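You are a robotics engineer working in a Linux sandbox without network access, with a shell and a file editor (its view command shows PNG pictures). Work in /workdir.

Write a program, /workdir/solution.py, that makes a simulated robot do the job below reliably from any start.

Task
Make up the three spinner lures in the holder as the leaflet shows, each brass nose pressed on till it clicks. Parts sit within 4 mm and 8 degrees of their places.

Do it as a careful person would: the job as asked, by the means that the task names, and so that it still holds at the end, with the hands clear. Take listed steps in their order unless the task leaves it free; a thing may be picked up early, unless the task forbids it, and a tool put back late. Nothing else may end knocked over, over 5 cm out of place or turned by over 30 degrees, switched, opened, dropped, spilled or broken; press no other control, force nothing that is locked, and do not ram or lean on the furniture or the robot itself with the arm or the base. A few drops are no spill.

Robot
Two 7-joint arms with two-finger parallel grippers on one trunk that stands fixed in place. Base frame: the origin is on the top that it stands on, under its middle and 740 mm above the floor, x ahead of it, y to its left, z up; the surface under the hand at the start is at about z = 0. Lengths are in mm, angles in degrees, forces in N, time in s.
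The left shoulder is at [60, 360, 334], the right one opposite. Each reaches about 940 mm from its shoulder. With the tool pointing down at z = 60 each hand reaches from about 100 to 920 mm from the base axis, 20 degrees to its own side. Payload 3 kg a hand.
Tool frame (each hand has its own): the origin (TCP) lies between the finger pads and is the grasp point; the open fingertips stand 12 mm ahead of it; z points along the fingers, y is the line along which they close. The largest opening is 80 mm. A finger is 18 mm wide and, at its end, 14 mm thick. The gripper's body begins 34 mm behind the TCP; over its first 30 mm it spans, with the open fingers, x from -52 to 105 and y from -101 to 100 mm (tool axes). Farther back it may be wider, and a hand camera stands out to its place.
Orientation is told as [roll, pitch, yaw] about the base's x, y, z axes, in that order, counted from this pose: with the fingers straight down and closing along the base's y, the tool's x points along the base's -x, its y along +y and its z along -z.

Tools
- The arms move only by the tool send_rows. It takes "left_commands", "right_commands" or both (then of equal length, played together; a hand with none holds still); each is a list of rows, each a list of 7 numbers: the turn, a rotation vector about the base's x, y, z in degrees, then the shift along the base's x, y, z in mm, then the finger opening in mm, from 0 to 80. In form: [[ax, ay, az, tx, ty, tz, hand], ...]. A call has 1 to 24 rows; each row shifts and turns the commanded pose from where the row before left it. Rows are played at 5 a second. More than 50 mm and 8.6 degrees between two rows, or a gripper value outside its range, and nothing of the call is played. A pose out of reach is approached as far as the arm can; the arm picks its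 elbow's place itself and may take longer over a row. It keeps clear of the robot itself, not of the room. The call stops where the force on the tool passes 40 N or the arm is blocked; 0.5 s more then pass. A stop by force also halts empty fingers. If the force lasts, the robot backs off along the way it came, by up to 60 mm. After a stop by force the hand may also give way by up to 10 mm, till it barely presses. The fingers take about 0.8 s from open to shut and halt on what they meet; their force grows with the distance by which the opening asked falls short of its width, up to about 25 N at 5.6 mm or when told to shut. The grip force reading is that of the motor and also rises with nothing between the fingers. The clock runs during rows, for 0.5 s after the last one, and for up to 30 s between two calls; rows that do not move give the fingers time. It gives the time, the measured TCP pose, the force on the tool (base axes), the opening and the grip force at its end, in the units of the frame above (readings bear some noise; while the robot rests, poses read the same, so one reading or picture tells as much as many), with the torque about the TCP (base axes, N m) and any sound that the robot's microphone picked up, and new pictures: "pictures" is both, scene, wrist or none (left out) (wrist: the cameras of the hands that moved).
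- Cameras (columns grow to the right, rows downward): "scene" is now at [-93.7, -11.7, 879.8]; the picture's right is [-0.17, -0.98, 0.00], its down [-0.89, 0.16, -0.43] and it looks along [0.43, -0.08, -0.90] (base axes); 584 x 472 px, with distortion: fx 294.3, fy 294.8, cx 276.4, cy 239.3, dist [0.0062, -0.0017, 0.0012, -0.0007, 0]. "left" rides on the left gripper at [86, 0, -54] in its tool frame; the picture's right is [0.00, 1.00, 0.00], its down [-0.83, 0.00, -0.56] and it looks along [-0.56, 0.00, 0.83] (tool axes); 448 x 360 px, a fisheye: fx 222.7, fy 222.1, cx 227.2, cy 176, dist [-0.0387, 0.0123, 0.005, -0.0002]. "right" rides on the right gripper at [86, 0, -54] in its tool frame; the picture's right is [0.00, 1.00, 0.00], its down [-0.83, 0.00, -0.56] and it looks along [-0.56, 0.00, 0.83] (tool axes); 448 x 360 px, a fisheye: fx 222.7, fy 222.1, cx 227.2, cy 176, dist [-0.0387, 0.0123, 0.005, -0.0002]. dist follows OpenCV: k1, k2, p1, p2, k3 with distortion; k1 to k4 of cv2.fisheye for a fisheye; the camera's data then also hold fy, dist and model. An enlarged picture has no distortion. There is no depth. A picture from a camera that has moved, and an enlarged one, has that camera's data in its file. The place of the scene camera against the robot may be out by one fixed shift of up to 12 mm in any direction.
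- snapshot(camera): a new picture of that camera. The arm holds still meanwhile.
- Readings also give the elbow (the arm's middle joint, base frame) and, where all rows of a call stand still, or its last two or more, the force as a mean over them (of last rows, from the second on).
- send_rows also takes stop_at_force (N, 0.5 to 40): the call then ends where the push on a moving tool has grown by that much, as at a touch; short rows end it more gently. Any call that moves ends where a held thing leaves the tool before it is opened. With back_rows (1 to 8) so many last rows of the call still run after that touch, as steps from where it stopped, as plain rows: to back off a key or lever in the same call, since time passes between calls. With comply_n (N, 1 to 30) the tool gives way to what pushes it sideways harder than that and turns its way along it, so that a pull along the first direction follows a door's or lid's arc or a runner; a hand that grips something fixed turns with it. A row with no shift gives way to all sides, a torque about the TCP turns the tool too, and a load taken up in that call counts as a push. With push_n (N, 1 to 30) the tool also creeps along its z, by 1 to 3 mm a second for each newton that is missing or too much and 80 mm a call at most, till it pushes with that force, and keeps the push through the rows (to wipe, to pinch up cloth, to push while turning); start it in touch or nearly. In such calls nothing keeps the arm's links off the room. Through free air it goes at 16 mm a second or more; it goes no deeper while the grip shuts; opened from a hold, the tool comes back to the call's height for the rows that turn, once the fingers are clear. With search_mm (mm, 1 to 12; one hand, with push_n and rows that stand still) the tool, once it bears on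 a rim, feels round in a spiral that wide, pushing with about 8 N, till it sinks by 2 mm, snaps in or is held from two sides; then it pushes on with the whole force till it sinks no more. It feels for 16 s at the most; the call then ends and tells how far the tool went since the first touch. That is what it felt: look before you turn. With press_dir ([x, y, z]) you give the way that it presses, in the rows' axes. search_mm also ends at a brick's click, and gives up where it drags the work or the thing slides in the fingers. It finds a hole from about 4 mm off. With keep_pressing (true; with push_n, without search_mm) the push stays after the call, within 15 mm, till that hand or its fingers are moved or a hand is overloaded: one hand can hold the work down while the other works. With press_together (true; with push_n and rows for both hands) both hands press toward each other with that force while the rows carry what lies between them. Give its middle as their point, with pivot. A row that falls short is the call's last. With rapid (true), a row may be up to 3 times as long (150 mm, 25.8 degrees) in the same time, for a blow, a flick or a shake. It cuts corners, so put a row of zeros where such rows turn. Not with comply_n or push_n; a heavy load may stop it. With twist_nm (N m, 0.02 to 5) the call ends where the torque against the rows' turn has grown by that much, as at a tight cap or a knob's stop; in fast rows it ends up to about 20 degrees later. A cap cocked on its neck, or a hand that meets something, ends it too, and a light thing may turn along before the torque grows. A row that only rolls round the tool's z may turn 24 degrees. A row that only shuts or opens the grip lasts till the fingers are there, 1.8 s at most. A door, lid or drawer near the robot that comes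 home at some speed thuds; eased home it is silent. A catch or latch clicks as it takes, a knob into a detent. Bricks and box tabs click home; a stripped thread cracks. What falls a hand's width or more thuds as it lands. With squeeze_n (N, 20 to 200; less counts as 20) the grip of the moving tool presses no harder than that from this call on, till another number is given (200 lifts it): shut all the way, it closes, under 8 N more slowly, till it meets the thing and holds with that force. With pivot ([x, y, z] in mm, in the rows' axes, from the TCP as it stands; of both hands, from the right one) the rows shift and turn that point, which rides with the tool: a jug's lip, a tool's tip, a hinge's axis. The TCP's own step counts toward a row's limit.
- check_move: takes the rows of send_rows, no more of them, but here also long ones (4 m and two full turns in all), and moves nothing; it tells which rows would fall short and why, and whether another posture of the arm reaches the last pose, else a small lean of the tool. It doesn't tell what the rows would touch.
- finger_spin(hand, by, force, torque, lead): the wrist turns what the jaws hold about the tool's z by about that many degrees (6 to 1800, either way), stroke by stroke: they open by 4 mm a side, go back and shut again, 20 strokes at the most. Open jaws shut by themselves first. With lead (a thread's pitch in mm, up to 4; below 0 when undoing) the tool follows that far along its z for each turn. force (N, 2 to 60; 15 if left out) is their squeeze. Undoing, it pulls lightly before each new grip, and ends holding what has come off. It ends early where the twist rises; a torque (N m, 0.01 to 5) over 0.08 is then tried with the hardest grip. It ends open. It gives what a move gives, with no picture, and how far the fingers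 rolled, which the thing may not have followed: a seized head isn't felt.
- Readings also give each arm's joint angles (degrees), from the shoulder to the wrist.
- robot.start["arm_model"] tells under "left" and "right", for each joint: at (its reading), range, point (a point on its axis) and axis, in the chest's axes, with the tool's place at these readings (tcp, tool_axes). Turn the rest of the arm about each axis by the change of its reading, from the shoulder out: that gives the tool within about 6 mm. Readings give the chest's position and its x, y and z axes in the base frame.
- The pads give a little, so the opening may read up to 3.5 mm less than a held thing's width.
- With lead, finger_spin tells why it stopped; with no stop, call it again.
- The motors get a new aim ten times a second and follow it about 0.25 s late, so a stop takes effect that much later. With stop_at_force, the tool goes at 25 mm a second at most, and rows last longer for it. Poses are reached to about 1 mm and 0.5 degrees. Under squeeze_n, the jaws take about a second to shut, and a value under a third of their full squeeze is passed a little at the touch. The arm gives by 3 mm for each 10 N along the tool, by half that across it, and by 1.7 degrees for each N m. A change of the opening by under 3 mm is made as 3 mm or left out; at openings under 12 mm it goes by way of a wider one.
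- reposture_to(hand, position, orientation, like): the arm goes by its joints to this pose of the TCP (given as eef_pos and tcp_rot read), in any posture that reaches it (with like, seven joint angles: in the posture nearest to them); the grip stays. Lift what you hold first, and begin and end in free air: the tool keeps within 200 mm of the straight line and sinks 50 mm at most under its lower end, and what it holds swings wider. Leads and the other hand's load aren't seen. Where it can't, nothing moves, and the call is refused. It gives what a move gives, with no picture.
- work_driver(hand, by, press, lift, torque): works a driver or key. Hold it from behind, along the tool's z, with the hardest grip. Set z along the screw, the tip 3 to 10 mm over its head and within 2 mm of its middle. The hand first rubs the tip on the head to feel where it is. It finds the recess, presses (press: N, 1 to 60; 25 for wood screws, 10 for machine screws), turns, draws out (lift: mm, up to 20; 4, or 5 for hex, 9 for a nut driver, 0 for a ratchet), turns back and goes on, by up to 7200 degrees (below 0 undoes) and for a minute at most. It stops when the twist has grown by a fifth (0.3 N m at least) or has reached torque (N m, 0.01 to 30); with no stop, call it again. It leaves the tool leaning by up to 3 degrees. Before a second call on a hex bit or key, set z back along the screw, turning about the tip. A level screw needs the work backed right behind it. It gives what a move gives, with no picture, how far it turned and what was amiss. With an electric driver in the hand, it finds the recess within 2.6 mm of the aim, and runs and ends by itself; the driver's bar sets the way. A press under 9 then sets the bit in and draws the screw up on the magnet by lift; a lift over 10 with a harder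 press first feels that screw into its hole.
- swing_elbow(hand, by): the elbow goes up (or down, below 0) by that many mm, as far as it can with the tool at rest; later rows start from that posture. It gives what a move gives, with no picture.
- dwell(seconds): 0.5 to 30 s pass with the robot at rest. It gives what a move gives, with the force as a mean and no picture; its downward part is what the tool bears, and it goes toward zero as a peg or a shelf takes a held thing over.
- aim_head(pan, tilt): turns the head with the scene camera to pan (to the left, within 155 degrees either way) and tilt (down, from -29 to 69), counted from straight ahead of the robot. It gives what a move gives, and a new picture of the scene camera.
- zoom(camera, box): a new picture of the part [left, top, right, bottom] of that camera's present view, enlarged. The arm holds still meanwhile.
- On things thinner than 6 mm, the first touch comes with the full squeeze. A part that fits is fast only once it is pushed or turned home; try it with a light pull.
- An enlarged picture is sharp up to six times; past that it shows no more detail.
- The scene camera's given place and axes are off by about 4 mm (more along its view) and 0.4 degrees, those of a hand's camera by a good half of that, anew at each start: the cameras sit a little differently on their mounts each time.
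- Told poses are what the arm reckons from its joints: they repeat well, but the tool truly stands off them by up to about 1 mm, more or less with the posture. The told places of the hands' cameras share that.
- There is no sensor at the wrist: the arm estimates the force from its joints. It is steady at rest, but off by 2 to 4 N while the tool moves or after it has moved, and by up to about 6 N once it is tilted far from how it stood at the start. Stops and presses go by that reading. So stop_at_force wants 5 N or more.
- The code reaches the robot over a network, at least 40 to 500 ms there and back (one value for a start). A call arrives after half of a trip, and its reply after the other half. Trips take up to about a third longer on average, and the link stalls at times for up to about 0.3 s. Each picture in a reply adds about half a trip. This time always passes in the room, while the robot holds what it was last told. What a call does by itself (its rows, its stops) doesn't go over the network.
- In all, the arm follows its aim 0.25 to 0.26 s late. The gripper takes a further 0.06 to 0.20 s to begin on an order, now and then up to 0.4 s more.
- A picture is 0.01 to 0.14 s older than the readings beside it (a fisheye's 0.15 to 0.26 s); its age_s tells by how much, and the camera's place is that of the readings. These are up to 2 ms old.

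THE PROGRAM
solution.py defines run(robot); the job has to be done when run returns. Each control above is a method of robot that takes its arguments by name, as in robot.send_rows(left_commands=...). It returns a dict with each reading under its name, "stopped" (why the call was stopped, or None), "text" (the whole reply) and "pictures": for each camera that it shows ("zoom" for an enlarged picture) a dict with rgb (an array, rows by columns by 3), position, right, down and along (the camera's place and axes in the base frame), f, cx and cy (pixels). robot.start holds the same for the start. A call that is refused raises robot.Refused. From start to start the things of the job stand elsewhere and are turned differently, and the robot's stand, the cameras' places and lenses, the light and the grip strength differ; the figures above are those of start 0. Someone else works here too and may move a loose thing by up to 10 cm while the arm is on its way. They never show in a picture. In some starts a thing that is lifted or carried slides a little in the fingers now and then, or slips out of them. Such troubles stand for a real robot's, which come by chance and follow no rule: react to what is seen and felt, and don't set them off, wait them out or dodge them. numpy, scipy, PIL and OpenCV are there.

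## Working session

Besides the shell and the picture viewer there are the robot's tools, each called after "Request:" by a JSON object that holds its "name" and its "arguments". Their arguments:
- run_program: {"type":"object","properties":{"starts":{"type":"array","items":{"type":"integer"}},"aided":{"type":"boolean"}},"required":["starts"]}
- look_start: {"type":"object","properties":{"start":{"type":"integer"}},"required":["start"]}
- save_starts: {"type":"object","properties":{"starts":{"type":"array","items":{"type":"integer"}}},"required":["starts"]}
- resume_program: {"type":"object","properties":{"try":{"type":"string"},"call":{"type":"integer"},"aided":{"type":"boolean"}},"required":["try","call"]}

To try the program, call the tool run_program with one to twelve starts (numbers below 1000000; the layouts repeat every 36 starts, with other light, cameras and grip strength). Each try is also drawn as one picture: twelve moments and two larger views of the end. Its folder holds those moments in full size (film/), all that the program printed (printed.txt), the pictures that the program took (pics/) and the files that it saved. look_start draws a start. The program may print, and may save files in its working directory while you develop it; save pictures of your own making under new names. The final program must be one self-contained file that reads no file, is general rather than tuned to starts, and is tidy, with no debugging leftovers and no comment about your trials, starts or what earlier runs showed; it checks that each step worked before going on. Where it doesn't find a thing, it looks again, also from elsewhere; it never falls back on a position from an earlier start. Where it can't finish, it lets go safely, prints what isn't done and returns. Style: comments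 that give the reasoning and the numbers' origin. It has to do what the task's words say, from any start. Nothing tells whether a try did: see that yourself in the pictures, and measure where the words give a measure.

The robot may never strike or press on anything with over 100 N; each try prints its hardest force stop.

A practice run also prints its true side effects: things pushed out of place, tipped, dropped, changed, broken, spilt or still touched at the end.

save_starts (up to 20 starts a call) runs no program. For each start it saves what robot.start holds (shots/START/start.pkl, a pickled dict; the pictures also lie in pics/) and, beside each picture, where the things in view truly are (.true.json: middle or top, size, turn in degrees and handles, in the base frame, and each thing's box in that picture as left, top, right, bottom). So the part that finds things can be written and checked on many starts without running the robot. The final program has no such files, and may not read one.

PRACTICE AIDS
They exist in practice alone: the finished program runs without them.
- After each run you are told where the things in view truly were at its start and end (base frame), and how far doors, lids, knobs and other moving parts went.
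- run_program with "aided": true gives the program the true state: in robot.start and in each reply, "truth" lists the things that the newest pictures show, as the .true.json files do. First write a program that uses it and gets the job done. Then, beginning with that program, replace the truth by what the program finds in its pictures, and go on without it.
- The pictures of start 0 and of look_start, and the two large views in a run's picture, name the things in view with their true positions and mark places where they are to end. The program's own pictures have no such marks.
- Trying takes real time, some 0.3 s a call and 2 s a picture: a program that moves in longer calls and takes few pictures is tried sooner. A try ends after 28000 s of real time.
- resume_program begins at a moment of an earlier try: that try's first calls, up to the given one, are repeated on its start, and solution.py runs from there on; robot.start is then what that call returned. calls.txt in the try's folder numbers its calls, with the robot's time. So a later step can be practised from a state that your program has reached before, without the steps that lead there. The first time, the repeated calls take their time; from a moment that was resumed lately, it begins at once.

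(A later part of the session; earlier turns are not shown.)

Request:
{"name": "run_program", "arguments": {"starts": [180,181,183,187,188,194,197,199], "aided": true}}

```text
start 180: the program ran to its end; ended at 1548 s after 975 calls; force stops 0; side effects: none; picture: runs/022_start180/film.png
truly, at the start (base frame, mm): yellow lure body middle [454.0, -154.0, 49.0], turned -44.0 degrees; big red bead middle [602.0, -190.0, 7.0], turned 43.0 degrees; gold propeller middle [315.0, 41.0, 5.0], turned 32.0 degrees; small black bead middle [359.0, -1.0, 6.0], turned 41.0 degrees; green lure body middle [380.0, -81.0, 49.0], turned -44.0 degrees; big orange bead middle [103.0, -70.0, 7.0], turned 78.0 degrees; silver propeller middle [441.0, -252.0, 5.0], turned -116.0 degrees; small white bead middle [477.0, -222.0, 6.0], turned 151.0 degrees; blue lure body middle [417.0, -117.0, 49.0], turned -44.0 degrees; big pink bead middle [202.0, -143.0, 7.0], turned -101.0 degrees; gold propeller middle [361.0, -307.0, 5.0], turned 105.0 degrees; brass nose middle [569.0, -155.0, 7.0], turned 32.0 degrees; brass nose middle [147.0, -130.0, 7.0], turned -33.0 degrees; brass nose middle [695.0, -426.0, 7.0], turned 179.0 degrees; leaflet middle [640.0, -13.0, 133.0], turned -45.0 degrees; bead board middle [548.0, -350.0, 9.0], turned -45.0 degrees
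truly, at the end (base frame, mm): yellow lure body middle [304.0, -176.0, 51.0], turned -60.0 degrees; big red bead middle [303.0, -176.0, 53.0], turned -18.0 degrees; gold propeller middle [304.0, -177.0, 65.0], turned -45.0 degrees; small black bead middle [303.0, -177.0, 76.0], turned -35.0 degrees; green lure body middle [346.0, -219.0, 51.0], turned -59.0 degrees; silver propeller middle [347.0, -219.0, 65.0], turned 136.0 degrees; small white bead middle [346.0, -219.0, 76.0], turned 110.0 degrees; blue lure body middle [389.0, -262.0, 51.0], turned 79.0 degrees; big pink bead middle [388.0, -262.0, 53.0], turned -176.0 degrees; gold propeller middle [389.0, -262.0, 65.0], turned 136.0 degrees; small yellow bead middle [389.0, -262.0, 76.0], turned -128.0 degrees; brass nose middle [346.0, -219.0, 96.0], turned 142.0 degrees; brass nose middle [389.0, -262.0, 96.0], turned 143.0 degrees; brass nose middle [304.0, -176.0, 96.0], turned 135.0 degrees
no arm finds a way there
  return _methods._mean(a, axis=axis, dtype=dtype,
  ret = um.true_divide(
The yellow lure is done.
The green lure is done.
The blue lure is done.

start 181: the program ran to its end; ended at 2275 s after 1277 calls; force stops 0; side effects: none; picture: runs/022_start181/film.png
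truly, at the start (base frame, mm): yellow lure body middle [494.0, -199.0, 49.0], turned -45.0 degrees; big red bead middle [455.0, -351.0, 19.0], turned -17.0 degrees; gold propeller middle [105.0, -2.0, 5.0], turned 46.0 degrees; small black bead middle [172.0, -45.0, 18.0], turned 133.0 degrees; green lure body middle [420.0, -126.0, 49.0], turned -45.0 degrees; big orange bead middle [179.0, -91.0, 19.0], turned -21.0 degrees; silver propeller middle [444.0, -41.0, 5.0], turned -109.0 degrees; small white bead middle [653.0, -256.0, 6.0], turned 120.0 degrees; blue lure body middle [457.0, -163.0, 49.0], turned -45.0 degrees; big pink bead middle [486.0, -424.0, 19.0], turned -138.0 degrees; gold propeller middle [369.0, 1.0, 5.0], turned -176.0 degrees; small yellow bead middle [281.0, 68.0, 6.0], turned 34.0 degrees; brass nose middle [601.0, -193.0, 7.0], turned 84.0 degrees; brass nose middle [237.0, 32.0, 6.0], turned 65.0 degrees; brass nose middle [566.0, -208.0, 7.0], turned 24.0 degrees; leaflet middle [668.0, -30.0, 133.0], turned -47.0 degrees
truly, at the end (base frame, mm): yellow lure body middle [304.0, -176.0, 51.0], turned -61.0 degrees; big red bead middle [304.0, -176.0, 53.0], turned 40.0 degrees; green lure body middle [346.0, -219.0, 51.0], turned -60.0 degrees; silver propeller middle [347.0, -218.0, 65.0], turned -44.0 degrees; small white bead middle [346.0, -219.0, 76.0], turned -68.0 degrees; blue lure body middle [389.0, -262.0, 51.0], turned -164.0 degrees; big pink bead middle [389.0, -261.0, 53.0], turned -145.0 degrees; gold propeller middle [305.0, -177.0, 65.0], turned 134.0 degrees; small yellow bead middle [390.0, -262.0, 76.0], turned 45.0 degrees; brass nose middle [304.0, -176.0, 96.0], turned 127.0 degrees; brass nose middle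 [346.0, -219.0, 96.0], turned -40.0 degrees; brass nose middle [492.0, -204.0, 24.0], turned -162.0 degrees
  return _methods._mean(a, axis=axis, dtype=dtype,
  ret = um.true_divide(
the nose is not in the fingers
the nose is no longer where it was
the brass nose is nowhere to be seen
the brass nose is nowhere to be seen
The yellow lure is done.
The green lure is done.
The blue lure is not done: the brass nose is nowhere to be seen.

start 183: the program ran to its end; ended at 1885 s after 1027 calls; force stops 0; side effects: none; picture: runs/022_start183/film.png
truly, at the start (base frame, mm): yellow lure body middle [477.0, -181.0, 49.0], turned -46.0 degrees; big red bead middle [557.0, -218.0, 7.0], turned 47.0 degrees; gold propeller middle [211.0, 140.0, 5.0], turned -19.0 degrees; green lure body middle [405.0, -106.0, 49.0], turned -46.0 degrees; big orange bead middle [326.0, 22.0, 7.0], turned -94.0 degrees; silver propeller middle [454.0, -467.0, 17.0], turned 178.0 degrees; small white bead middle [596.0, -250.0, 6.0], turned 115.0 degrees; blue lure body middle [441.0, -144.0, 49.0], turned -46.0 degrees; big pink bead middle [687.0, -339.0, 7.0], turned 70.0 degrees; gold propeller middle [492.0, -116.0, 5.0], turned 122.0 degrees; small yellow bead middle [252.0, -229.0, 6.0], turned 18.0 degrees; brass nose middle [493.0, -524.0, 19.0], turned 62.0 degrees; brass nose middle [371.0, -186.0, 6.0], turned -51.0 degrees; brass nose middle [330.0, -283.0, 7.0], turned 106.0 degrees; leaflet middle [645.0, -57.0, 133.0], turned -49.0 degrees; bead board middle [484.0, -440.0, 9.0], turned -79.0 degrees
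truly, at the end (base frame, mm): yellow lure body middle [304.0, -177.0, 51.0], turned -60.0 degrees; big red bead middle [304.0, -177.0, 53.0], turned 138.0 degrees; green lure body middle [347.0, -219.0, 51.0], turned -61.0 degrees; big orange bead middle [347.0, -219.0, 53.0], turned -120.0 degrees; silver propeller middle [347.0, -219.0, 65.0], turned 135.0 degrees; small white bead middle [347.0, -220.0, 76.0], turned -78.0 degrees; blue lure body middle [389.0, -262.0, 51.0], turned -61.0 degrees; big pink bead middle [388.0, -262.0, 53.0], turned 84.0 degrees; gold propeller middle [303.0, -177.0, 65.0], turned -45.0 degrees; small yellow bead middle [389.0, -262.0, 76.0], turned 110.0 degrees; brass nose middle [491.0, -523.0, 18.0], turned 151.0 degrees; brass nose middle [368.0, -187.0, 6.0], turned -46.0 degrees; brass nose middle [333.0, -284.0, 6.0], turned 15.0 degrees
the nose is no longer where it was
the nose is no longer where it was
the nose is no longer where it was
the nose is no longer where it was
the nose is no longer where it was
the nose is no longer where it was
the nose is no longer where it was
the nose is no longer where it was
the nose is no longer where it was
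the big bead is no longer where it was
the nose is no longer where it was
no room to take the brass nose
no room to take the brass nose
no room to take the brass nose
no room to take the brass nose
no room to take the brass nose
no room to take the brass nose
no room to take the brass nose
no room to take the brass nose
no room to take the brass nose
no room to take the brass nose
no room to take the brass nose
no room to take the brass nose
no room to take the brass nose
no room to take the brass nose
no room to take the brass nose
no room to take the brass nose
no room to take the brass nose
no room to take the brass nose
no room to take the brass nose
no room to take the brass nose
no room to take the brass nose
no room to take the brass nose
no room to take the brass nose
no room to take the brass nose
no room to take the brass nose
no room to take the brass nose
no room to take the brass nose
no room to take the brass nose
no room to take the brass nose
The yellow lure is not done: no room to take the brass nose.
The green lure is not done: no room to take the brass nose.
The blue lure is not done: no room to take the brass nose.

start 187: the program ran to its end; ended at 1959 s after 1001 calls; force stops 0; side effects: none; picture: runs/022_start187/film.png
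truly, at the start (base frame, mm): yellow lure body middle [512.0, -189.0, 49.0], turned -35.0 degrees; big red bead middle [397.0, -339.0, 7.0], turned -145.0 degrees; gold propeller middle [403.0, 71.0, 5.0], turned 151.0 degrees; small black bead middle [115.0, -60.0, 6.0], turned 87.0 degrees; green lure body middle [427.0, -130.0, 49.0], turned -35.0 degrees; big orange bead middle [315.0, -238.0, 7.0], turned -150.0 degrees; silver propeller middle [533.0, -448.0, 17.0], turned 79.0 degrees; small white bead middle [490.0, -318.0, 6.0], turned -127.0 degrees; blue lure body middle [470.0, -160.0, 49.0], turned -35.0 degrees; big pink bead middle [607.0, -480.0, 7.0], turned -129.0 degrees; gold propeller middle [204.0, -246.0, 5.0], turned -73.0 degrees; brass nose middle [417.0, -478.0, 18.0], turned 42.0 degrees; brass nose middle [149.0, 119.0, 7.0], turned 57.0 degrees; brass nose middle [441.0, -508.0, 18.0], turned 123.0 degrees; leaflet middle [652.0, -100.0, 133.0], turned -44.0 degrees; lure body rack middle [470.0, -160.0, 9.0], turned -35.0 degrees
truly, at the end (base frame, mm): yellow lure body middle [304.0, -176.0, 51.0], turned 132.0 degrees; big red bead middle [304.0, -176.0, 53.0], turned -40.0 degrees; gold propeller middle [389.0, -261.0, 65.0], turned -45.0 degrees; small black bead middle [304.0, -176.0, 76.0], turned 160.0 degrees; green lure body middle [347.0, -219.0, 51.0], turned 59.0 degrees; big orange bead middle [584.0, -372.0, 7.0], turned -135.0 degrees; silver propeller middle [533.0, -448.0, 17.0], turned 79.0 degrees; small white bead middle [552.0, -311.0, 6.0], turned -106.0 degrees; blue lure body middle [389.0, -262.0, 51.0], turned 66.0 degrees; big pink bead middle [389.0, -262.0, 53.0], turned 39.0 degrees; gold propeller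 middle [304.0, -176.0, 65.0], turned 135.0 degrees; brass nose middle [274.0, -66.0, 18.0], turned 43.0 degrees; brass nose middle [149.0, 119.0, 7.0], turned 57.0 degrees; brass nose middle [304.0, -176.0, 96.0], turned 140.0 degrees; bead board middle [253.0, -23.0, 9.0], turned -30.0 degrees; lure body rack middle [470.0, -160.0, 9.0], turned -35.0 degrees
the big bead is no longer where it was
the big bead is no longer where it was
no arm finds a way there
the left arm fell short
the left arm fell short
the big bead is no longer where it was
  return _methods._mean(a, axis=axis, dtype=dtype,
  ret = um.true_divide(
the nose is not in the fingers
no clear way for the right arm
the right arm fell short
no clear way for the right arm
no clear way for the right arm
no clear way for the right arm
no clear way for the right arm
no clear way for the right arm
no clear way for the right arm
no clear way for the right arm
no clear way for the right arm
no clear way for the right arm
The yellow lure is done.
The green lure is not done: the big bead is no longer where it was.
The blue lure is not done: no clear way for the right arm.

start 188: the program ran to its end; ended at 1407 s after 884 calls; force stops 0; side effects: none; picture: runs/022_start188/film.png
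truly, at the start (base frame, mm): yellow lure body middle [392.0, 93.0, 49.0], turned -137.0 degrees; big red bead middle [431.0, 240.0, 7.0], turned 60.0 degrees; gold propeller middle [638.0, 316.0, 5.0], turned 118.0 degrees; small black bead middle [475.0, 101.0, 6.0], turned -118.0 degrees; green lure body middle [468.0, 165.0, 49.0], turned -137.0 degrees; big orange bead middle [506.0, 80.0, 7.0], turned -17.0 degrees; silver propeller middle [271.0, 274.0, 5.0], turned 15.0 degrees; small white bead middle [143.0, 238.0, 6.0], turned 110.0 degrees; blue lure body middle [430.0, 129.0, 49.0], turned -137.0 degrees; big pink bead middle [314.0, -48.0, 7.0], turned -63.0 degrees; gold propeller middle [360.0, 368.0, 5.0], turned -3.0 degrees; small yellow bead middle [546.0, 282.0, 18.0], turned -55.0 degrees; brass nose middle [371.0, 188.0, 7.0], turned -169.0 degrees; brass nose middle [503.0, 132.0, 7.0], turned 64.0 degrees; brass nose middle [233.0, 124.0, 7.0], turned -91.0 degrees; leaflet middle [632.0, 0.0, 133.0], turned -139.0 degrees
truly, at the end (base frame, mm): yellow lure body middle [389.0, 262.0, 51.0], turned -120.0 degrees; big red bead middle [389.0, 261.0, 53.0], turned 74.0 degrees; gold propeller middle [389.0, 262.0, 65.0], turned 45.0 degrees; small black bead middle [389.0, 262.0, 76.0], turned 154.0 degrees; green lure body middle [347.0, 219.0, 51.0], turned -120.0 degrees; big orange bead middle [347.0, 220.0, 53.0], turned 68.0 degrees; silver propeller middle [347.0, 219.0, 65.0], turned 45.0 degrees; small white bead middle [365.0, 205.0, 30.0], turned -11.0 degrees; blue lure body middle [304.0, 177.0, 51.0], turned 92.0 degrees; big pink bead middle [303.0, 176.0, 53.0], turned 102.0 degrees; gold propeller middle [304.0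, 177.0, 65.0], turned -135.0 degrees; small yellow bead middle [303.0, 177.0, 76.0], turned 158.0 degrees; brass nose middle [384.0, 167.0, 6.0], turned -82.0 degrees; brass nose middle [389.0, 262.0, 96.0], turned -140.0 degrees; brass nose middle [304.0, 177.0, 96.0], turned 50.0 degrees
the small bead is not to be seen on the green lure
the small bead is not to be seen on the green lure
the nose is no longer where it was
no room to take the white small bead
no room to take the white small bead
no room to take the white small bead
no room to take the white small bead
no room to take the white small bead
no room to take the white small bead
no room to take the white small bead
  return _methods._mean(a, axis=axis, dtype=dtype,
  ret = um.true_divide(
The yellow lure is done.
The green lure is not done: no room to take the white small bead.
The blue lure is done.

start 194: the program ran to its end; ended at 1359 s after 821 calls; force stops 0; side effects: none; picture: runs/022_start194/film.png
truly, at the start (base frame, mm): yellow lure body middle [472.0, -171.0, 49.0], turned -47.0 degrees; big red bead middle [380.0, -371.0, 7.0], turned 51.0 degrees; gold propeller middle [129.0, 93.0, 5.0], turned 13.0 degrees; small black bead middle [386.0, -329.0, 6.0], turned -64.0 degrees; green lure body middle [401.0, -94.0, 49.0], turned -47.0 degrees; big orange bead middle [223.0, -157.0, 7.0], turned 177.0 degrees; silver propeller middle [570.0, -521.0, 5.0], turned -113.0 degrees; small white bead middle [450.0, -272.0, 6.0], turned 129.0 degrees; blue lure body middle [436.0, -133.0, 49.0], turned -47.0 degrees; big pink bead middle [431.0, -52.0, 7.0], turned 173.0 degrees; gold propeller middle [127.0, -198.0, 5.0], turned 7.0 degrees; small yellow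 bead middle [328.0, -248.0, 6.0], turned -101.0 degrees; brass nose middle [420.0, -224.0, 7.0], turned 58.0 degrees; brass nose middle [214.0, 108.0, 7.0], turned -139.0 degrees; brass nose middle [465.0, -437.0, 7.0], turned -81.0 degrees; leaflet middle [544.0, 41.0, 133.0], turned -44.0 degrees
truly, at the end (base frame, mm): yellow lure body middle [304.0, -178.0, 51.0], turned -30.0 degrees; big red bead middle [303.0, -178.0, 53.0], turned 109.0 degrees; small black bead middle [303.0, -178.0, 76.0], turned -4.0 degrees; green lure body middle [346.0, -220.0, 51.0], turned -77.0 degrees; big orange bead middle [346.0, -219.0, 53.0], turned -18.0 degrees; silver propeller middle [347.0, -220.0, 65.0], turned -45.0 degrees; small white bead middle [346.0, -220.0, 76.0], turned 144.0 degrees; blue lure body middle [389.0, -262.0, 51.0], turned -63.0 degrees; big pink bead middle [390.0, -262.0, 53.0], turned -126.0 degrees; small yellow bead middle [389.0, -262.0, 76.0], turned 143.0 degrees; brass nose middle [414.0, -228.0, 6.0], turned 149.0 degrees; brass nose middle [214.0, 108.0, 7.0], turned -139.0 degrees; brass nose middle [465.0, -437.0, 7.0], turned -81.0 degrees
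the small bead is no longer where it was
the small bead is no longer where it was
the propeller is no longer where it was
no arm finds a way there
the fingers closed to 12.5 mm in taking the propeller
the fingers closed to 0.2 mm in taking the nose
no room to take the brass nose
no room to take the brass nose
no room to take the brass nose
no room to take the brass nose
no room to take the brass nose
no room to take the brass nose
no room to take the brass nose
no room to take the brass nose
no room to take the brass nose
no room to take the brass nose
no room to take the brass nose
no room to take the brass nose
no room to take the brass nose
no room to take the brass nose
no room to take the brass nose
no room to take the brass nose
no room to take the brass nose
no room to take the brass nose
no room to take the brass nose
no room to take the brass nose
no room to take the brass nose
no room to take the brass nose
no room to take the brass nose
no room to take the brass nose
no room to take the brass nose
no room to take the brass nose
no room to take the brass nose
no room to take the brass nose
The yellow lure is not done: no room to take the brass nose.
The green lure is not done: no room to take the brass nose.
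The blue lure is not done: no room to take the brass nose.

start 197: the program ran to its end; ended at 1596 s after 988 calls; force stops 0; side effects: none; picture: runs/022_start197/film.png
truly, at the start (base frame, mm): yellow lure body middle [451.0, -168.0, 49.0], turned -34.0 degrees; big red bead middle [288.0, -273.0, 7.0], turned -9.0 degrees; gold propeller middle [180.0, 58.0, 17.0], turned 61.0 degrees; small black bead middle [259.0, -164.0, 6.0], turned 57.0 degrees; green lure body middle [365.0, -109.0, 49.0], turned -34.0 degrees; big orange bead middle [326.0, -151.0, 7.0], turned 67.0 degrees; silver propeller middle [329.0, -312.0, 5.0], turned 98.0 degrees; small white bead middle [457.0, -335.0, 18.0], turned -16.0 degrees; blue lure body middle [408.0, -138.0, 49.0], turned -34.0 degrees; big pink bead middle [613.0, -305.0, 7.0], turned 31.0 degrees; gold propeller middle [116.0, -39.0, 5.0], turned -100.0 degrees; small yellow bead middle [258.0, -299.0, 6.0], turned -103.0 degrees; brass nose middle [474.0, -251.0, 7.0], turned -90.0 degrees; brass nose middle [219.0, -148.0, 7.0], turned -124.0 degrees; brass nose middle [446.0, -393.0, 7.0], turned -15.0 degrees; leaflet middle [600.0, -53.0, 133.0], turned -43.0 degrees
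truly, at the end (base frame, mm): yellow lure body middle [304.0, -176.0, 51.0], turned -48.0 degrees; big red bead middle [304.0, -176.0, 53.0], turned -52.0 degrees; gold propeller middle [304.0, -176.0, 65.0], turned 135.0 degrees; small black bead middle [304.0, -177.0, 76.0], turned 118.0 degrees; green lure body middle [346.0, -219.0, 51.0], turned -48.0 degrees; big orange bead middle [346.0, -219.0, 53.0], turned -148.0 degrees; silver propeller middle [346.0, -219.0, 65.0], turned 136.0 degrees; small white bead middle [345.0, -219.0, 76.0], turned -19.0 degrees; blue lure body middle [389.0, -262.0, 51.0], turned -49.0 degrees; big pink bead middle [389.0, -262.0, 53.0], turned 1.0 degrees; gold propeller middle [117.0, -36.0, 5.0], turned -110.0 degrees; brass nose middle [304.0, -176.0, 96.0], turned 141.0 degrees; brass nose middle [346.0, -219.0, 96.0], turned 138.0 degrees; brass nose middle [446.0, -393.0, 7.0], turned -15.0 degrees
the big bead is no longer where it was
the propeller is no longer where it was
no arm finds a way there
the fingers closed to 0.0 mm in taking the propeller
the propeller is no longer where it was
the propeller is no longer where it was
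the propeller is no longer where it was
the propeller is no longer where it was
The yellow lure is done.
The green lure is done.
The blue lure is not done: the propeller is no longer where it was.

start 199: the program ran to its end; ended at 2084 s after 1162 calls; force stops 0; side effects: none; picture: runs/022_start199/film.png
truly, at the start (base frame, mm): yellow lure body middle [504.0, -189.0, 49.0], turned -46.0 degrees; big red bead middle [270.0, -259.0, 7.0], turned 171.0 degrees; gold propeller middle [369.0, -76.0, 5.0], turned 78.0 degrees; small black bead middle [431.0, -32.0, 6.0], turned -44.0 degrees; green lure body middle [432.0, -114.0, 49.0], turned -46.0 degrees; big orange bead middle [223.0, -195.0, 7.0], turned 20.0 degrees; silver propeller middle [622.0, -284.0, 5.0], turned -11.0 degrees; small white bead middle [465.0, -403.0, 18.0], turned -176.0 degrees; blue lure body middle [468.0, -151.0, 49.0], turned -46.0 degrees; big pink bead middle [576.0, -475.0, 7.0], turned -122.0 degrees; gold propeller middle [295.0, 134.0, 5.0], turned 72.0 degrees; brass nose middle [584.0, -172.0, 7.0], turned -81.0 degrees; brass nose middle [321.0, -256.0, 7.0], turned 88.0 degrees; brass nose middle [453.0, -231.0, 7.0], turned -154.0 degrees; leaflet middle [655.0, -28.0, 133.0], turned -49.0 degrees; lure body rack middle [468.0, -151.0, 9.0], turned -46.0 degrees
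truly, at the end (base frame, mm): yellow lure body middle [304.0, -176.0, 51.0], turned -30.0 degrees; big red bead middle [304.0, -176.0, 53.0], turned -82.0 degrees; gold propeller middle [304.0, -176.0, 65.0], turned -44.0 degrees; small black bead middle [304.0, -175.0, 76.0], turned 47.0 degrees; green lure body middle [346.0, -219.0, 51.0], turned -74.0 degrees; big orange bead middle [347.0, -220.0, 53.0], turned 144.0 degrees; silver propeller middle [346.0, -219.0, 65.0], turned 136.0 degrees; small white bead middle [346.0, -219.0, 76.0], turned -13.0 degrees; blue lure body middle [389.0, -262.0, 51.0], turned -62.0 degrees; big pink bead middle [388.0, -262.0, 53.0], turned -76.0 degrees; gold propeller middle [388.0, -262.0, 65.0], turned -45.0 degrees; brass nose middle [346.0, -219.0, 96.0], turned -40.0 degrees; brass nose middle [304.0, -176.0, 96.0], turned -53.0 degrees; brass nose middle [453.0, -231.0, 7.0], turned -154.0 degrees
the nose is no longer where it was
the yellow small bead is nowhere to be seen
the yellow small bead is nowhere to be seen
  return _methods._mean(a, axis=axis, dtype=dtype,
  ret = um.true_divide(
The yellow lure is done.
The green lure is done.
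The blue lure is not done: the yellow small bead is nowhere to be seen.
```

```bash
cd /workdir; tail -qn1 runs/022_*/log.txt; cut -c1-260 runs/022_start183/log.txt | sed -n 1,120p
```

```text
[961 1548s] cpu 231 MB 314
[1277 2275s] cpu 456 MB 306
[1027 1885s] cpu 302 MB 300
[983 1958s] cpu 283 MB 308
[880 1407s] cpu 226 MB 308
[821 1359s] cpu 268 MB 312
[974 1596s] cpu 265 MB 304
[1148 2084s] cpu 433 MB 306
[34 53s] calibrated right 6 [ 1.7   0.3   1.84 -0.18 -0.04  0.12] [ 345.69 -218.55    0.  ] 2s
[53 87s] calibrated left 6 [ 2.24 -2.42 -3.65  0.13  0.03 -0.01] [ 346.04 -220.51    0.  ] 2s
[53 87s] head [ 1.21  7.72  0.27 -0.32  0.05 -0.02] 1 rack [ 440.45 -144.66   -0.  ] boards [array([215.3 , -18.44,  -0.  ]), array([ 483.13, -441.54,   -0.  ])]
[53 87s] lures [(np.int64(0), array([ 303.62, -178.08,   24.  ])), (np.int64(1), array([ 346.04, -220.51,   24.  ])), (np.int64(2), array([ 388.46, -262.95,   24.  ]))]
[59 98s]    up share 0.82
[59 98s]  inspect left nw [210. 362.] green body share 0.82 at [ 405.19 -107.52    4.  ] tilt 0.0 yaw -0 | ('green lure body', array([ 0.19, -1.52,  0.  ]), 0) 1s
[64 104s]    up share 0.87
[64 104s]  inspect left nw [209. 414.] blue body share 0.87 at [ 441.26 -145.02    4.  ] tilt 0.0 yaw -0 | ('blue lure body', array([ 0.26, -1.02,  0.  ]), 0) 1s
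[69 110s]    up share 0.88
[69 110s]  inspect left nw [208. 466.] yellow body share 0.88 at [ 477.25 -182.5     4.  ] tilt 0.0 yaw 0 | ('yellow lure body', array([ 0.25, -1.5 ,  0.  ]), 0) 1s
[76 119s]  inspect left nw [248.  52.] gold propeller share 0.81 at [211.33 138.31   0.  ] tilt 0.0 yaw 161 | ('gold propeller', array([ 0.33, -1.69,  0.  ]), 0) 5s
[81 130s]  inspect left nw [245. 215.] orange big bead share 0.94 at [326.42  20.59   0.  ] tilt 0.0 yaw 0 | ('big orange bead', array([ 0.42, -1.41,  0.  ]), 0) 5s
[88 143s]  inspect left nw [ 15. 340.] yellow small bead share 0.93 at [ 251.76 -229.77    0.  ] tilt 0.0 yaw -0 | ('small yellow bead', array([-0.24, -0.77, -0.5 ]), 0) 5s
[93 153s]  inspect left nw [128. 392.] brass nose share 0.76 at [ 359.69 -195.62    6.34] tilt 90.0 yaw -52 | ('brass nose', array([-0.69, -1.41,  0.34]), 90) 5s
[100 168s]  inspect left nw [263. 433.] gold propeller share 0.85 at [ 492.31 -117.67    0.  ] tilt 0.0 yaw 121 | ('gold propeller', array([ 0.31, -1.67,  0.  ]), 0) 6s
[106 182s]  inspect left nw [ 30. 437.] brass nose share 0.77 at [ 333.67 -297.01    6.35] tilt 90.0 yaw 17 | ('brass nose', array([-0.17, -1.14, -0.65]), 90) 6s
[116 203s]  inspect right nw [239. 548.] red big bead share 0.87 at [ 557.27 -216.56    0.  ] tilt 0.0 yaw 1 | ('big red bead', array([0.27, 1.44, 0.  ]), 0) 6s
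[121 214s]  inspect right nw [243. 599.] white small bead share 0.99 at [ 595.22 -248.64    0.  ] tilt 0.0 yaw -0 | ('small white bead', array([-0.78,  1.36, -0.5 ]), 0) 6s
[126 225s]  inspect right nw [ -9. 660.] silver propeller share 0.80 at [ 453.29 -465.96   12.  ] tilt 0.0 yaw 177 | ('silver propeller', array([-0.71,  1.04,  0.  ]), 0) 5s
[131 236s]  inspect right nw [245. 725.] pink big bead share 0.96 at [ 685.9  -337.98    0.  ] tilt 0.0 yaw -1 | ('big pink bead', array([-1.1 ,  1.02,  0.  ]), 0) 6s
[136 247s]  inspect right nw [-27. 728.] brass nose share 0.77 at [ 485.5  -535.28   18.35] tilt 90.0 yaw 149 | ('brass nose', array([-0.6 ,  0.24, -0.65]), 90) 5s
[145 264s]  inspect left nw [-42. 140.] black small bead share 0.76 at [  69.88 -129.36    0.  ] tilt 0.0 yaw 0 | ('small black bead', array([-0.12, -1.36, -0.5 ]), 0) 4s
[145 264s] head [ 3.12  6.17  2.61 -0.42 -0.1  -0.22] 13 rack [ 439.94 -143.73   -0.  ] boards [array([214.75, -18.69,  -0.  ]), array([ 483.49, -439.53,   -0.  ])]
[145 264s] PRINT moving the brass nose away from the holder
[151 284s]  inspect left nw [126. 394.] brass nose share 0.78 at [ 359.66 -195.39    6.34] tilt 90.0 yaw -52 | ('brass nose', array([-0.81, -1.06,  0.34]), 90) 2s
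[151 284s]  drag brass nose share 0.78 at [ 359.66 -195.39    6.34] tilt 90.0 yaw -52 | ('brass nose', array([-0.81, -1.06,  0.34]), 90) by [28.98  7.76  0.  ] left cost 52 room 4.9 yaw -135 tilt 24 at [ 362.75 -183.89   27.31] q [ 66.  39.  -0. 102. -29.  52.
[157 298s]    stopped: stopped in row 9 (left hand): the force on the tool changed by as much as was asked; the c [('left', [363.0, -184.8, 28.0], [0.9, -1.0, 1.5])]
[158 299s]     loaded aim [ 363.  -184.8   26.8] at [ 362.6 -183.8   28.3] F [ 1.2 -2.5  1.9] gap 0.0
[159 303s]     loaded aim [ 391.98 -177.04   26.8 ] at [ 391.4 -175.9   26.9] F [-0.1 -0.5 -1.2] gap 0.0
[160 306s]   dragged to [ 395.96 -179.84    6.34]
[165 311s]  inspect left nw [153. 407.] None 2s
[165 311s] PRINT the nose is no longer where it was
[166 315s] SWEEP 1
[173 324s]  inspect left nw [126. 397.] brass nose share 0.81 at [ 359.37 -196.53    6.34] tilt 90.0 yaw 130 | ('brass nose', array([-0.39, -1.84,  0.34]), 90) 6s
[173 324s] PRINT moving the brass nose away from the holder
[183 351s]  inspect right nw [126. 394.] brass nose share 0.77 at [ 358.47 -194.32    6.34] tilt 90.0 yaw 130 | ('brass nose', array([-1.21,  0.26,  0.34]), 90) 2s
[183 351s]  drag brass nose share 0.77 at [ 358.47 -194.32    6.34] tilt 90.0 yaw 130 | ('brass nose', array([-1.21,  0.26,  0.34]), 90) by [21.21 21.21  0.  ] right cost 68 room 4.8 yaw 45 tilt -24 at [ 366.17 -187.35   27.3 ] q [  36.   10.   -1.  152.  146.
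[190 367s]    stopped: stopped in row 8 (right hand): the force on the tool changed by as much as was asked; the  [('right', [366.7, -188.1, 27.6], [-0.7, -0.3, -0.6])]
[191 368s]     loaded aim [ 366.7 -188.1   26.4] at [ 366.7 -188.1   27.4] F [-0.7 -0.7  1.8] gap 0.0
[192 372s]     loaded aim [ 387.91 -166.89   26.4 ] at [ 387.4 -166.3   26.1] F [-3.4 -0.7 -2.2] gap 0.0
[193 374s]   dragged to [ 387.   -166.22    6.34]
[204 392s]  inspect left nw [156. 391.] None 2s
[204 392s] PRINT the nose is no longer where it was
[205 396s] SWEEP 1
[212 405s]  inspect left nw [126. 394.] brass nose share 0.86 at [ 359.99 -194.84    6.34] tilt 90.0 yaw -52 | ('brass nose', array([-0.48, -1.53,  0.34]), 89) 5s
[212 405s] PRINT moving the brass nose away from the holder
[217 417s]  inspect left nw [127. 394.] brass nose share 0.81 at [ 359.83 -194.49    6.35] tilt 90.0 yaw -54 | ('brass nose', array([-0.37, -1.51,  0.35]), 89) 2s
[217 417s]  drag brass nose share 0.81 at [ 359.83 -194.49    6.35] tilt 90.0 yaw -54 | ('brass nose', array([-0.37, -1.51,  0.35]), 89) by [21.21 21.21  0.  ] left cost 75 room 4.0 yaw 30 tilt -24 at [ 364.78 -182.41   27.32] q [ 82.  39. -18. 108. -20.  40. 
[223 431s]    stopped: stopped in row 8 (left hand): the force on the tool changed by as much as was asked; the c [('left', [365.6, -182.3, 28.3], [-0.4, -0.4, 1.5])]
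[224 432s]     loaded aim [ 365.6 -182.3   27.1] at [ 365.7 -182.3   28.3] F [-0.5  0.3  4. ] gap 0.0
[225 436s]     loaded aim [ 386.81 -161.09   27.1 ] at [ 386.2 -161.2   26.9] F [-1.  -0.9 -1.2] gap 0.0
[226 438s]   dragged to [ 388.62 -166.8     6.35]
[233 449s]  inspect left nw [157. 393.] None 2s
[233 449s] PRINT the nose is no longer where it was
[234 453s] SWEEP 1
[241 462s]  inspect left nw [126. 392.] brass nose share 0.85 at [ 359.13 -195.34    6.33] tilt 90.0 yaw -50 | ('brass nose', array([-0.56, -0.75,  0.33]), 90) 5s
[241 462s] PRINT moving the brass nose away from the holder
[251 483s]  inspect right nw [126. 393.] brass nose share 0.87 at [ 358.49 -193.08    6.33] tilt 90.0 yaw -51 | ('brass nose', array([-1.15,  1.46,  0.33]), 90) 2s
[251 483s]  drag brass nose share 0.87 at [ 358.49 -193.08    6.33] tilt 90.0 yaw -51 | ('brass nose', array([-1.15,  1.46,  0.33]), 90) by [30.  0.  0.] right cost 63 room 5.7 yaw -135 tilt 24 at [ 366.3  -186.25   27.28] q [ 37.  10.  -2. 152. 146.   7.  25.
[257 497s]    stopped: stopped in row 8 (right hand): the force on the tool changed by as much as was asked; the  [('right', [365.7, -186.5, 27.5], [-0.8, 0.1, -0.9])]
[258 498s]     loaded aim [ 365.7 -186.5   26.3] at [ 365.8 -186.7   27.4] F [-0.8 -0.5  1.6] gap 0.0
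[259 501s]     loaded aim [ 395.7 -186.5   26.3] at [ 394.9 -186.2   26.7] F [-4.  -0.2 -3. ] gap 0.0
[260 504s]   dragged to [ 394.91 -186.62    6.33]
[265 510s]  inspect right nw [147. 411.] None 2s
[265 510s] PRINT the nose is no longer where it was
[266 514s] SWEEP 1
[278 534s]  inspect left nw [125. 394.] brass nose share 0.87 at [ 358.2  -195.81    6.34] tilt 90.0 yaw -54 | ('brass nose', array([ 0.04, -0.9 ,  0.34]), 89) 6s
[278 534s] PRINT moving the brass nose away from the holder
[283 546s]  inspect left nw [125. 393.] brass nose share 0.85 at [ 358.21 -195.84    6.34] tilt 90.0 yaw -53 | ('brass nose', array([-0.08, -0.74,  0.34]), 89) 2s
[283 546s]  drag brass nose share 0.85 at [ 358.21 -195.84    6.34] tilt 90.0 yaw -53 | ('brass nose', array([-0.08, -0.74,  0.34]), 89) by [28.98  7.76  0.  ] left cost 60 room 3.5 yaw -135 tilt 24 at [ 361.4  -184.47   27.31] q [ 66.  39.  -0. 102. -29.  52.
[289 559s]    stopped: stopped in row 9 (left hand): the force on the tool changed by as much as was asked; the c [('left', [362.4, -185.6, 28.1], [0.6, -1.4, -0.5])]
[290 560s]     loaded aim [ 362.4 -185.6   26.9] at [ 361.9 -185.1   28. ] F [-0.3 -0.1  2.9] gap 0.0
[291 564s]     loaded aim [ 391.38 -177.84   26.9 ] at [ 390.3 -176.6   26.7] F [-0.4 -1.  -1.2] gap 0.0
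[292 566s]   dragged to [ 395.62 -180.3     6.34]
[302 583s]  inspect right nw [152. 407.] None 2s
[302 583s] PRINT the nose is no longer where it was
[303 586s] SWEEP 1
[315 605s]  inspect left nw [125. 394.] brass nose share 0.83 at [ 357.57 -196.66    6.34] tilt 90.0 yaw -52 | ('brass nose', array([ 0.15, -1.4 ,  0.34]), 90) 5s
[315 605s] PRINT moving the brass nose away from the holder
[325 627s]  inspect right nw [124. 393.] brass nose share 0.70 at [ 357.02 -194.93    6.34] tilt 90.0 yaw 128 | ('brass nose', array([-0.44,  0.37,  0.34]), 90) 2s
[325 627s]  drag brass nose share 0.70 at [ 357.02 -194.93    6.34] tilt 90.0 yaw 128 | ('brass nose', array([-0.44,  0.37,  0.34]), 90) by [21.21 21.21  0.  ] right cost 77 room 3.3 yaw 45 tilt -24 at [ 365.08 -188.42   27.31] q [  36.   10.   -1.  152.  146.
[330 641s]    stopped: stopped in row 8 (right hand): the force on the tool changed by as much as was asked; the  [('right', [365.0, -188.8, 27.5], [-2.4, -0.1, 1.1])]
[331 642s]     loaded aim [ 365.  -188.8   26.3] at [ 364.9 -188.7   27.4] F [-2.4 -0.1  2.6] gap 0.0
[332 646s]     loaded aim [ 386.21 -167.59   26.3 ] at [ 385.3 -167.4   26.1] F [-2.8 -2.2 -1.9] gap 0.0
[333 648s]   dragged to [ 384.7  -167.38    6.34]
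[338 654s]  inspect right nw [154. 390.] None 2s
[338 654s] PRINT the nose is no longer where it was
[339 658s] SWEEP 1
[351 677s]  inspect left nw [125. 392.] brass nose share 0.80 at [ 357.33 -196.73    6.33] tilt 90.0 yaw -52 | ('brass nose', array([-0.11, -1.45,  0.33]), 90) 4s
[351 677s] PRINT moving the brass nose away from the holder
[361 697s]  inspect right nw [124. 393.] brass nose share 0.75 at [ 357.2  -195.16    6.34] tilt 90.0 yaw -50 | ('brass nose', array([-0.48,  0.44,  0.34]), 90) 1s
[361 697s]  drag brass nose share 0.75 at [ 357.2  -195.16    6.34] tilt 90.0 yaw -50 | ('brass nose', array([-0.48,  0.44,  0.34]), 90) by [28.98  7.76  0.  ] right cost 82 room 3.3 yaw -135 tilt 24 at [ 370.08 -193.41   27.31] q [ 34.  10.  -0. 152. 144.   8
[367 710s]    stopped: stopped in row 10 (right hand): the force on the tool changed by as much as was asked; the [('right', [370.2, -194.3, 27.4], [-3.8, 1.0, -0.3])]
[368 712s]     loaded aim [ 370.2 -194.3   26.2] at [ 370.2 -194.4   27.3] F [-3.5  0.8  2.8] gap 0.0
[369 713s]    stopped: stopped in row 4 (right hand): the force on the tool changed by as much as was asked; the  [('right', [376.1, -191.8, 27.6], [-0.7, 2.6, 3.0])]
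[369 713s]     loaded aim [ 376.1 -191.8   27.6] at [ 376.1 -191.8   27.6] F [-0.7  2.6  3. ] gap 0.0
[370 716s]   dragged to [ 371.21 -186.99    6.34]
[380 732s]  inspect left nw [130. 395.] brass nose share 0.81 at [ 357.66 -197.21    6.34] tilt 90.0 yaw -48 | ('brass nose', array([-0.4 , -1.18,  0.34]), 90) 2s
[380 732s] PRINT moving the brass nose away from the holder
[385 740s]  inspect left nw [124. 393.] brass nose share 0.76 at [ 357.69 -197.49    6.33] tilt 90.0 yaw -48 | ('brass nose', array([-0.37, -1.47,  0.33]), 90) 2s
[385 740s]  drag brass nose share 0.76 at [ 357.69 -197.49    6.33] tilt 90.0 yaw -48 | ('brass nose', array([-0.37, -1.47,  0.33]), 90) by [28.98  7.76  0.  ] left cost 73 room 2.1 yaw -135 tilt 24 at [ 365.34 -190.46   27.29] q [ 66.  40.  -0. 100. -29.  52.
[391 754s]    stopped: stopped in row 9 (left hand): the force on the tool changed by as much as was asked; the c [('left', [366.1, -190.1, 28.2], [0.3, -0.9, 1.3])]
[392 755s]     loaded aim [ 366.1 -190.1   27. ] at [ 366.2 -190.3   28.2] F [ 0.1 -0.4  3. ] gap 0.0
[393 758s]     loaded aim [ 395.08 -182.34   27.  ] at [ 394.7 -182.1   26.7] F [-1.1 -1.5 -2.1] gap 0.0
[394 761s]   dragged to [ 394.25 -182.54    6.33]
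[405 779s]  inspect right nw [150. 408.] None 2s
[405 779s] PRINT the nose is no longer where it was
[406 783s] SWEEP 1
[418 800s]  inspect left nw [125. 392.] brass nose share 0.80 at [ 357.27 -196.54    6.35] tilt 90.0 yaw -51 | ('brass nose', array([-0.28, -1.11,  0.35]), 89) 4s
[418 800s] PRINT moving the brass nose away from the holder
[428 820s]  inspect right nw [124. 393.] brass nose share 0.69 at [ 356.13 -195.18    6.34] tilt 90.0 yaw 132 | ('brass nose', array([-1.93,  0.84,  0.34]), 89) 2s
[428 820s]  drag brass nose share 0.69 at [ 356.13 -195.18    6.34] tilt 90.0 yaw 132 | ('brass nose', array([-1.93,  0.84,  0.34]), 89) by [55.  0.  0.] right cost 86 room 2.6 yaw 45 tilt -24 at [ 363.83 -188.21   27.3 ] q [  36.   10.   -1.  153.  146.    8.
[433 834s]    stopped: stopped in row 8 (right hand): the force on the tool changed by as much as was asked; the  [('right', [363.8, -188.2, 27.6], [-2.3, 0.7, 1.3])]
[434 835s]     loaded aim [ 363.8 -188.2   26.4] at [ 363.8 -188.2   27.5] F [-2.2  0.9  3.1] gap 0.0
[435 840s]     loaded aim [ 418.8 -188.2   26.4] at [ 419.  -188.    26.1] F [-2.3  1.  -3.1] gap 0.0
[436 843s]   dragged to [ 419.   -188.59    6.34]
[442 850s]  inspect right nw [163. 430.] None 2s
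[442 850s] PRINT the nose is no longer where it was
[443 854s] SWEEP 1
[450 863s]  inspect right nw [124. 398.] brass nose share 0.63 at [ 358.58 -196.49    6.34] tilt 90.0 yaw 135 | ('brass nose', array([0.07, 1.01, 0.34]), 90) 6s
```

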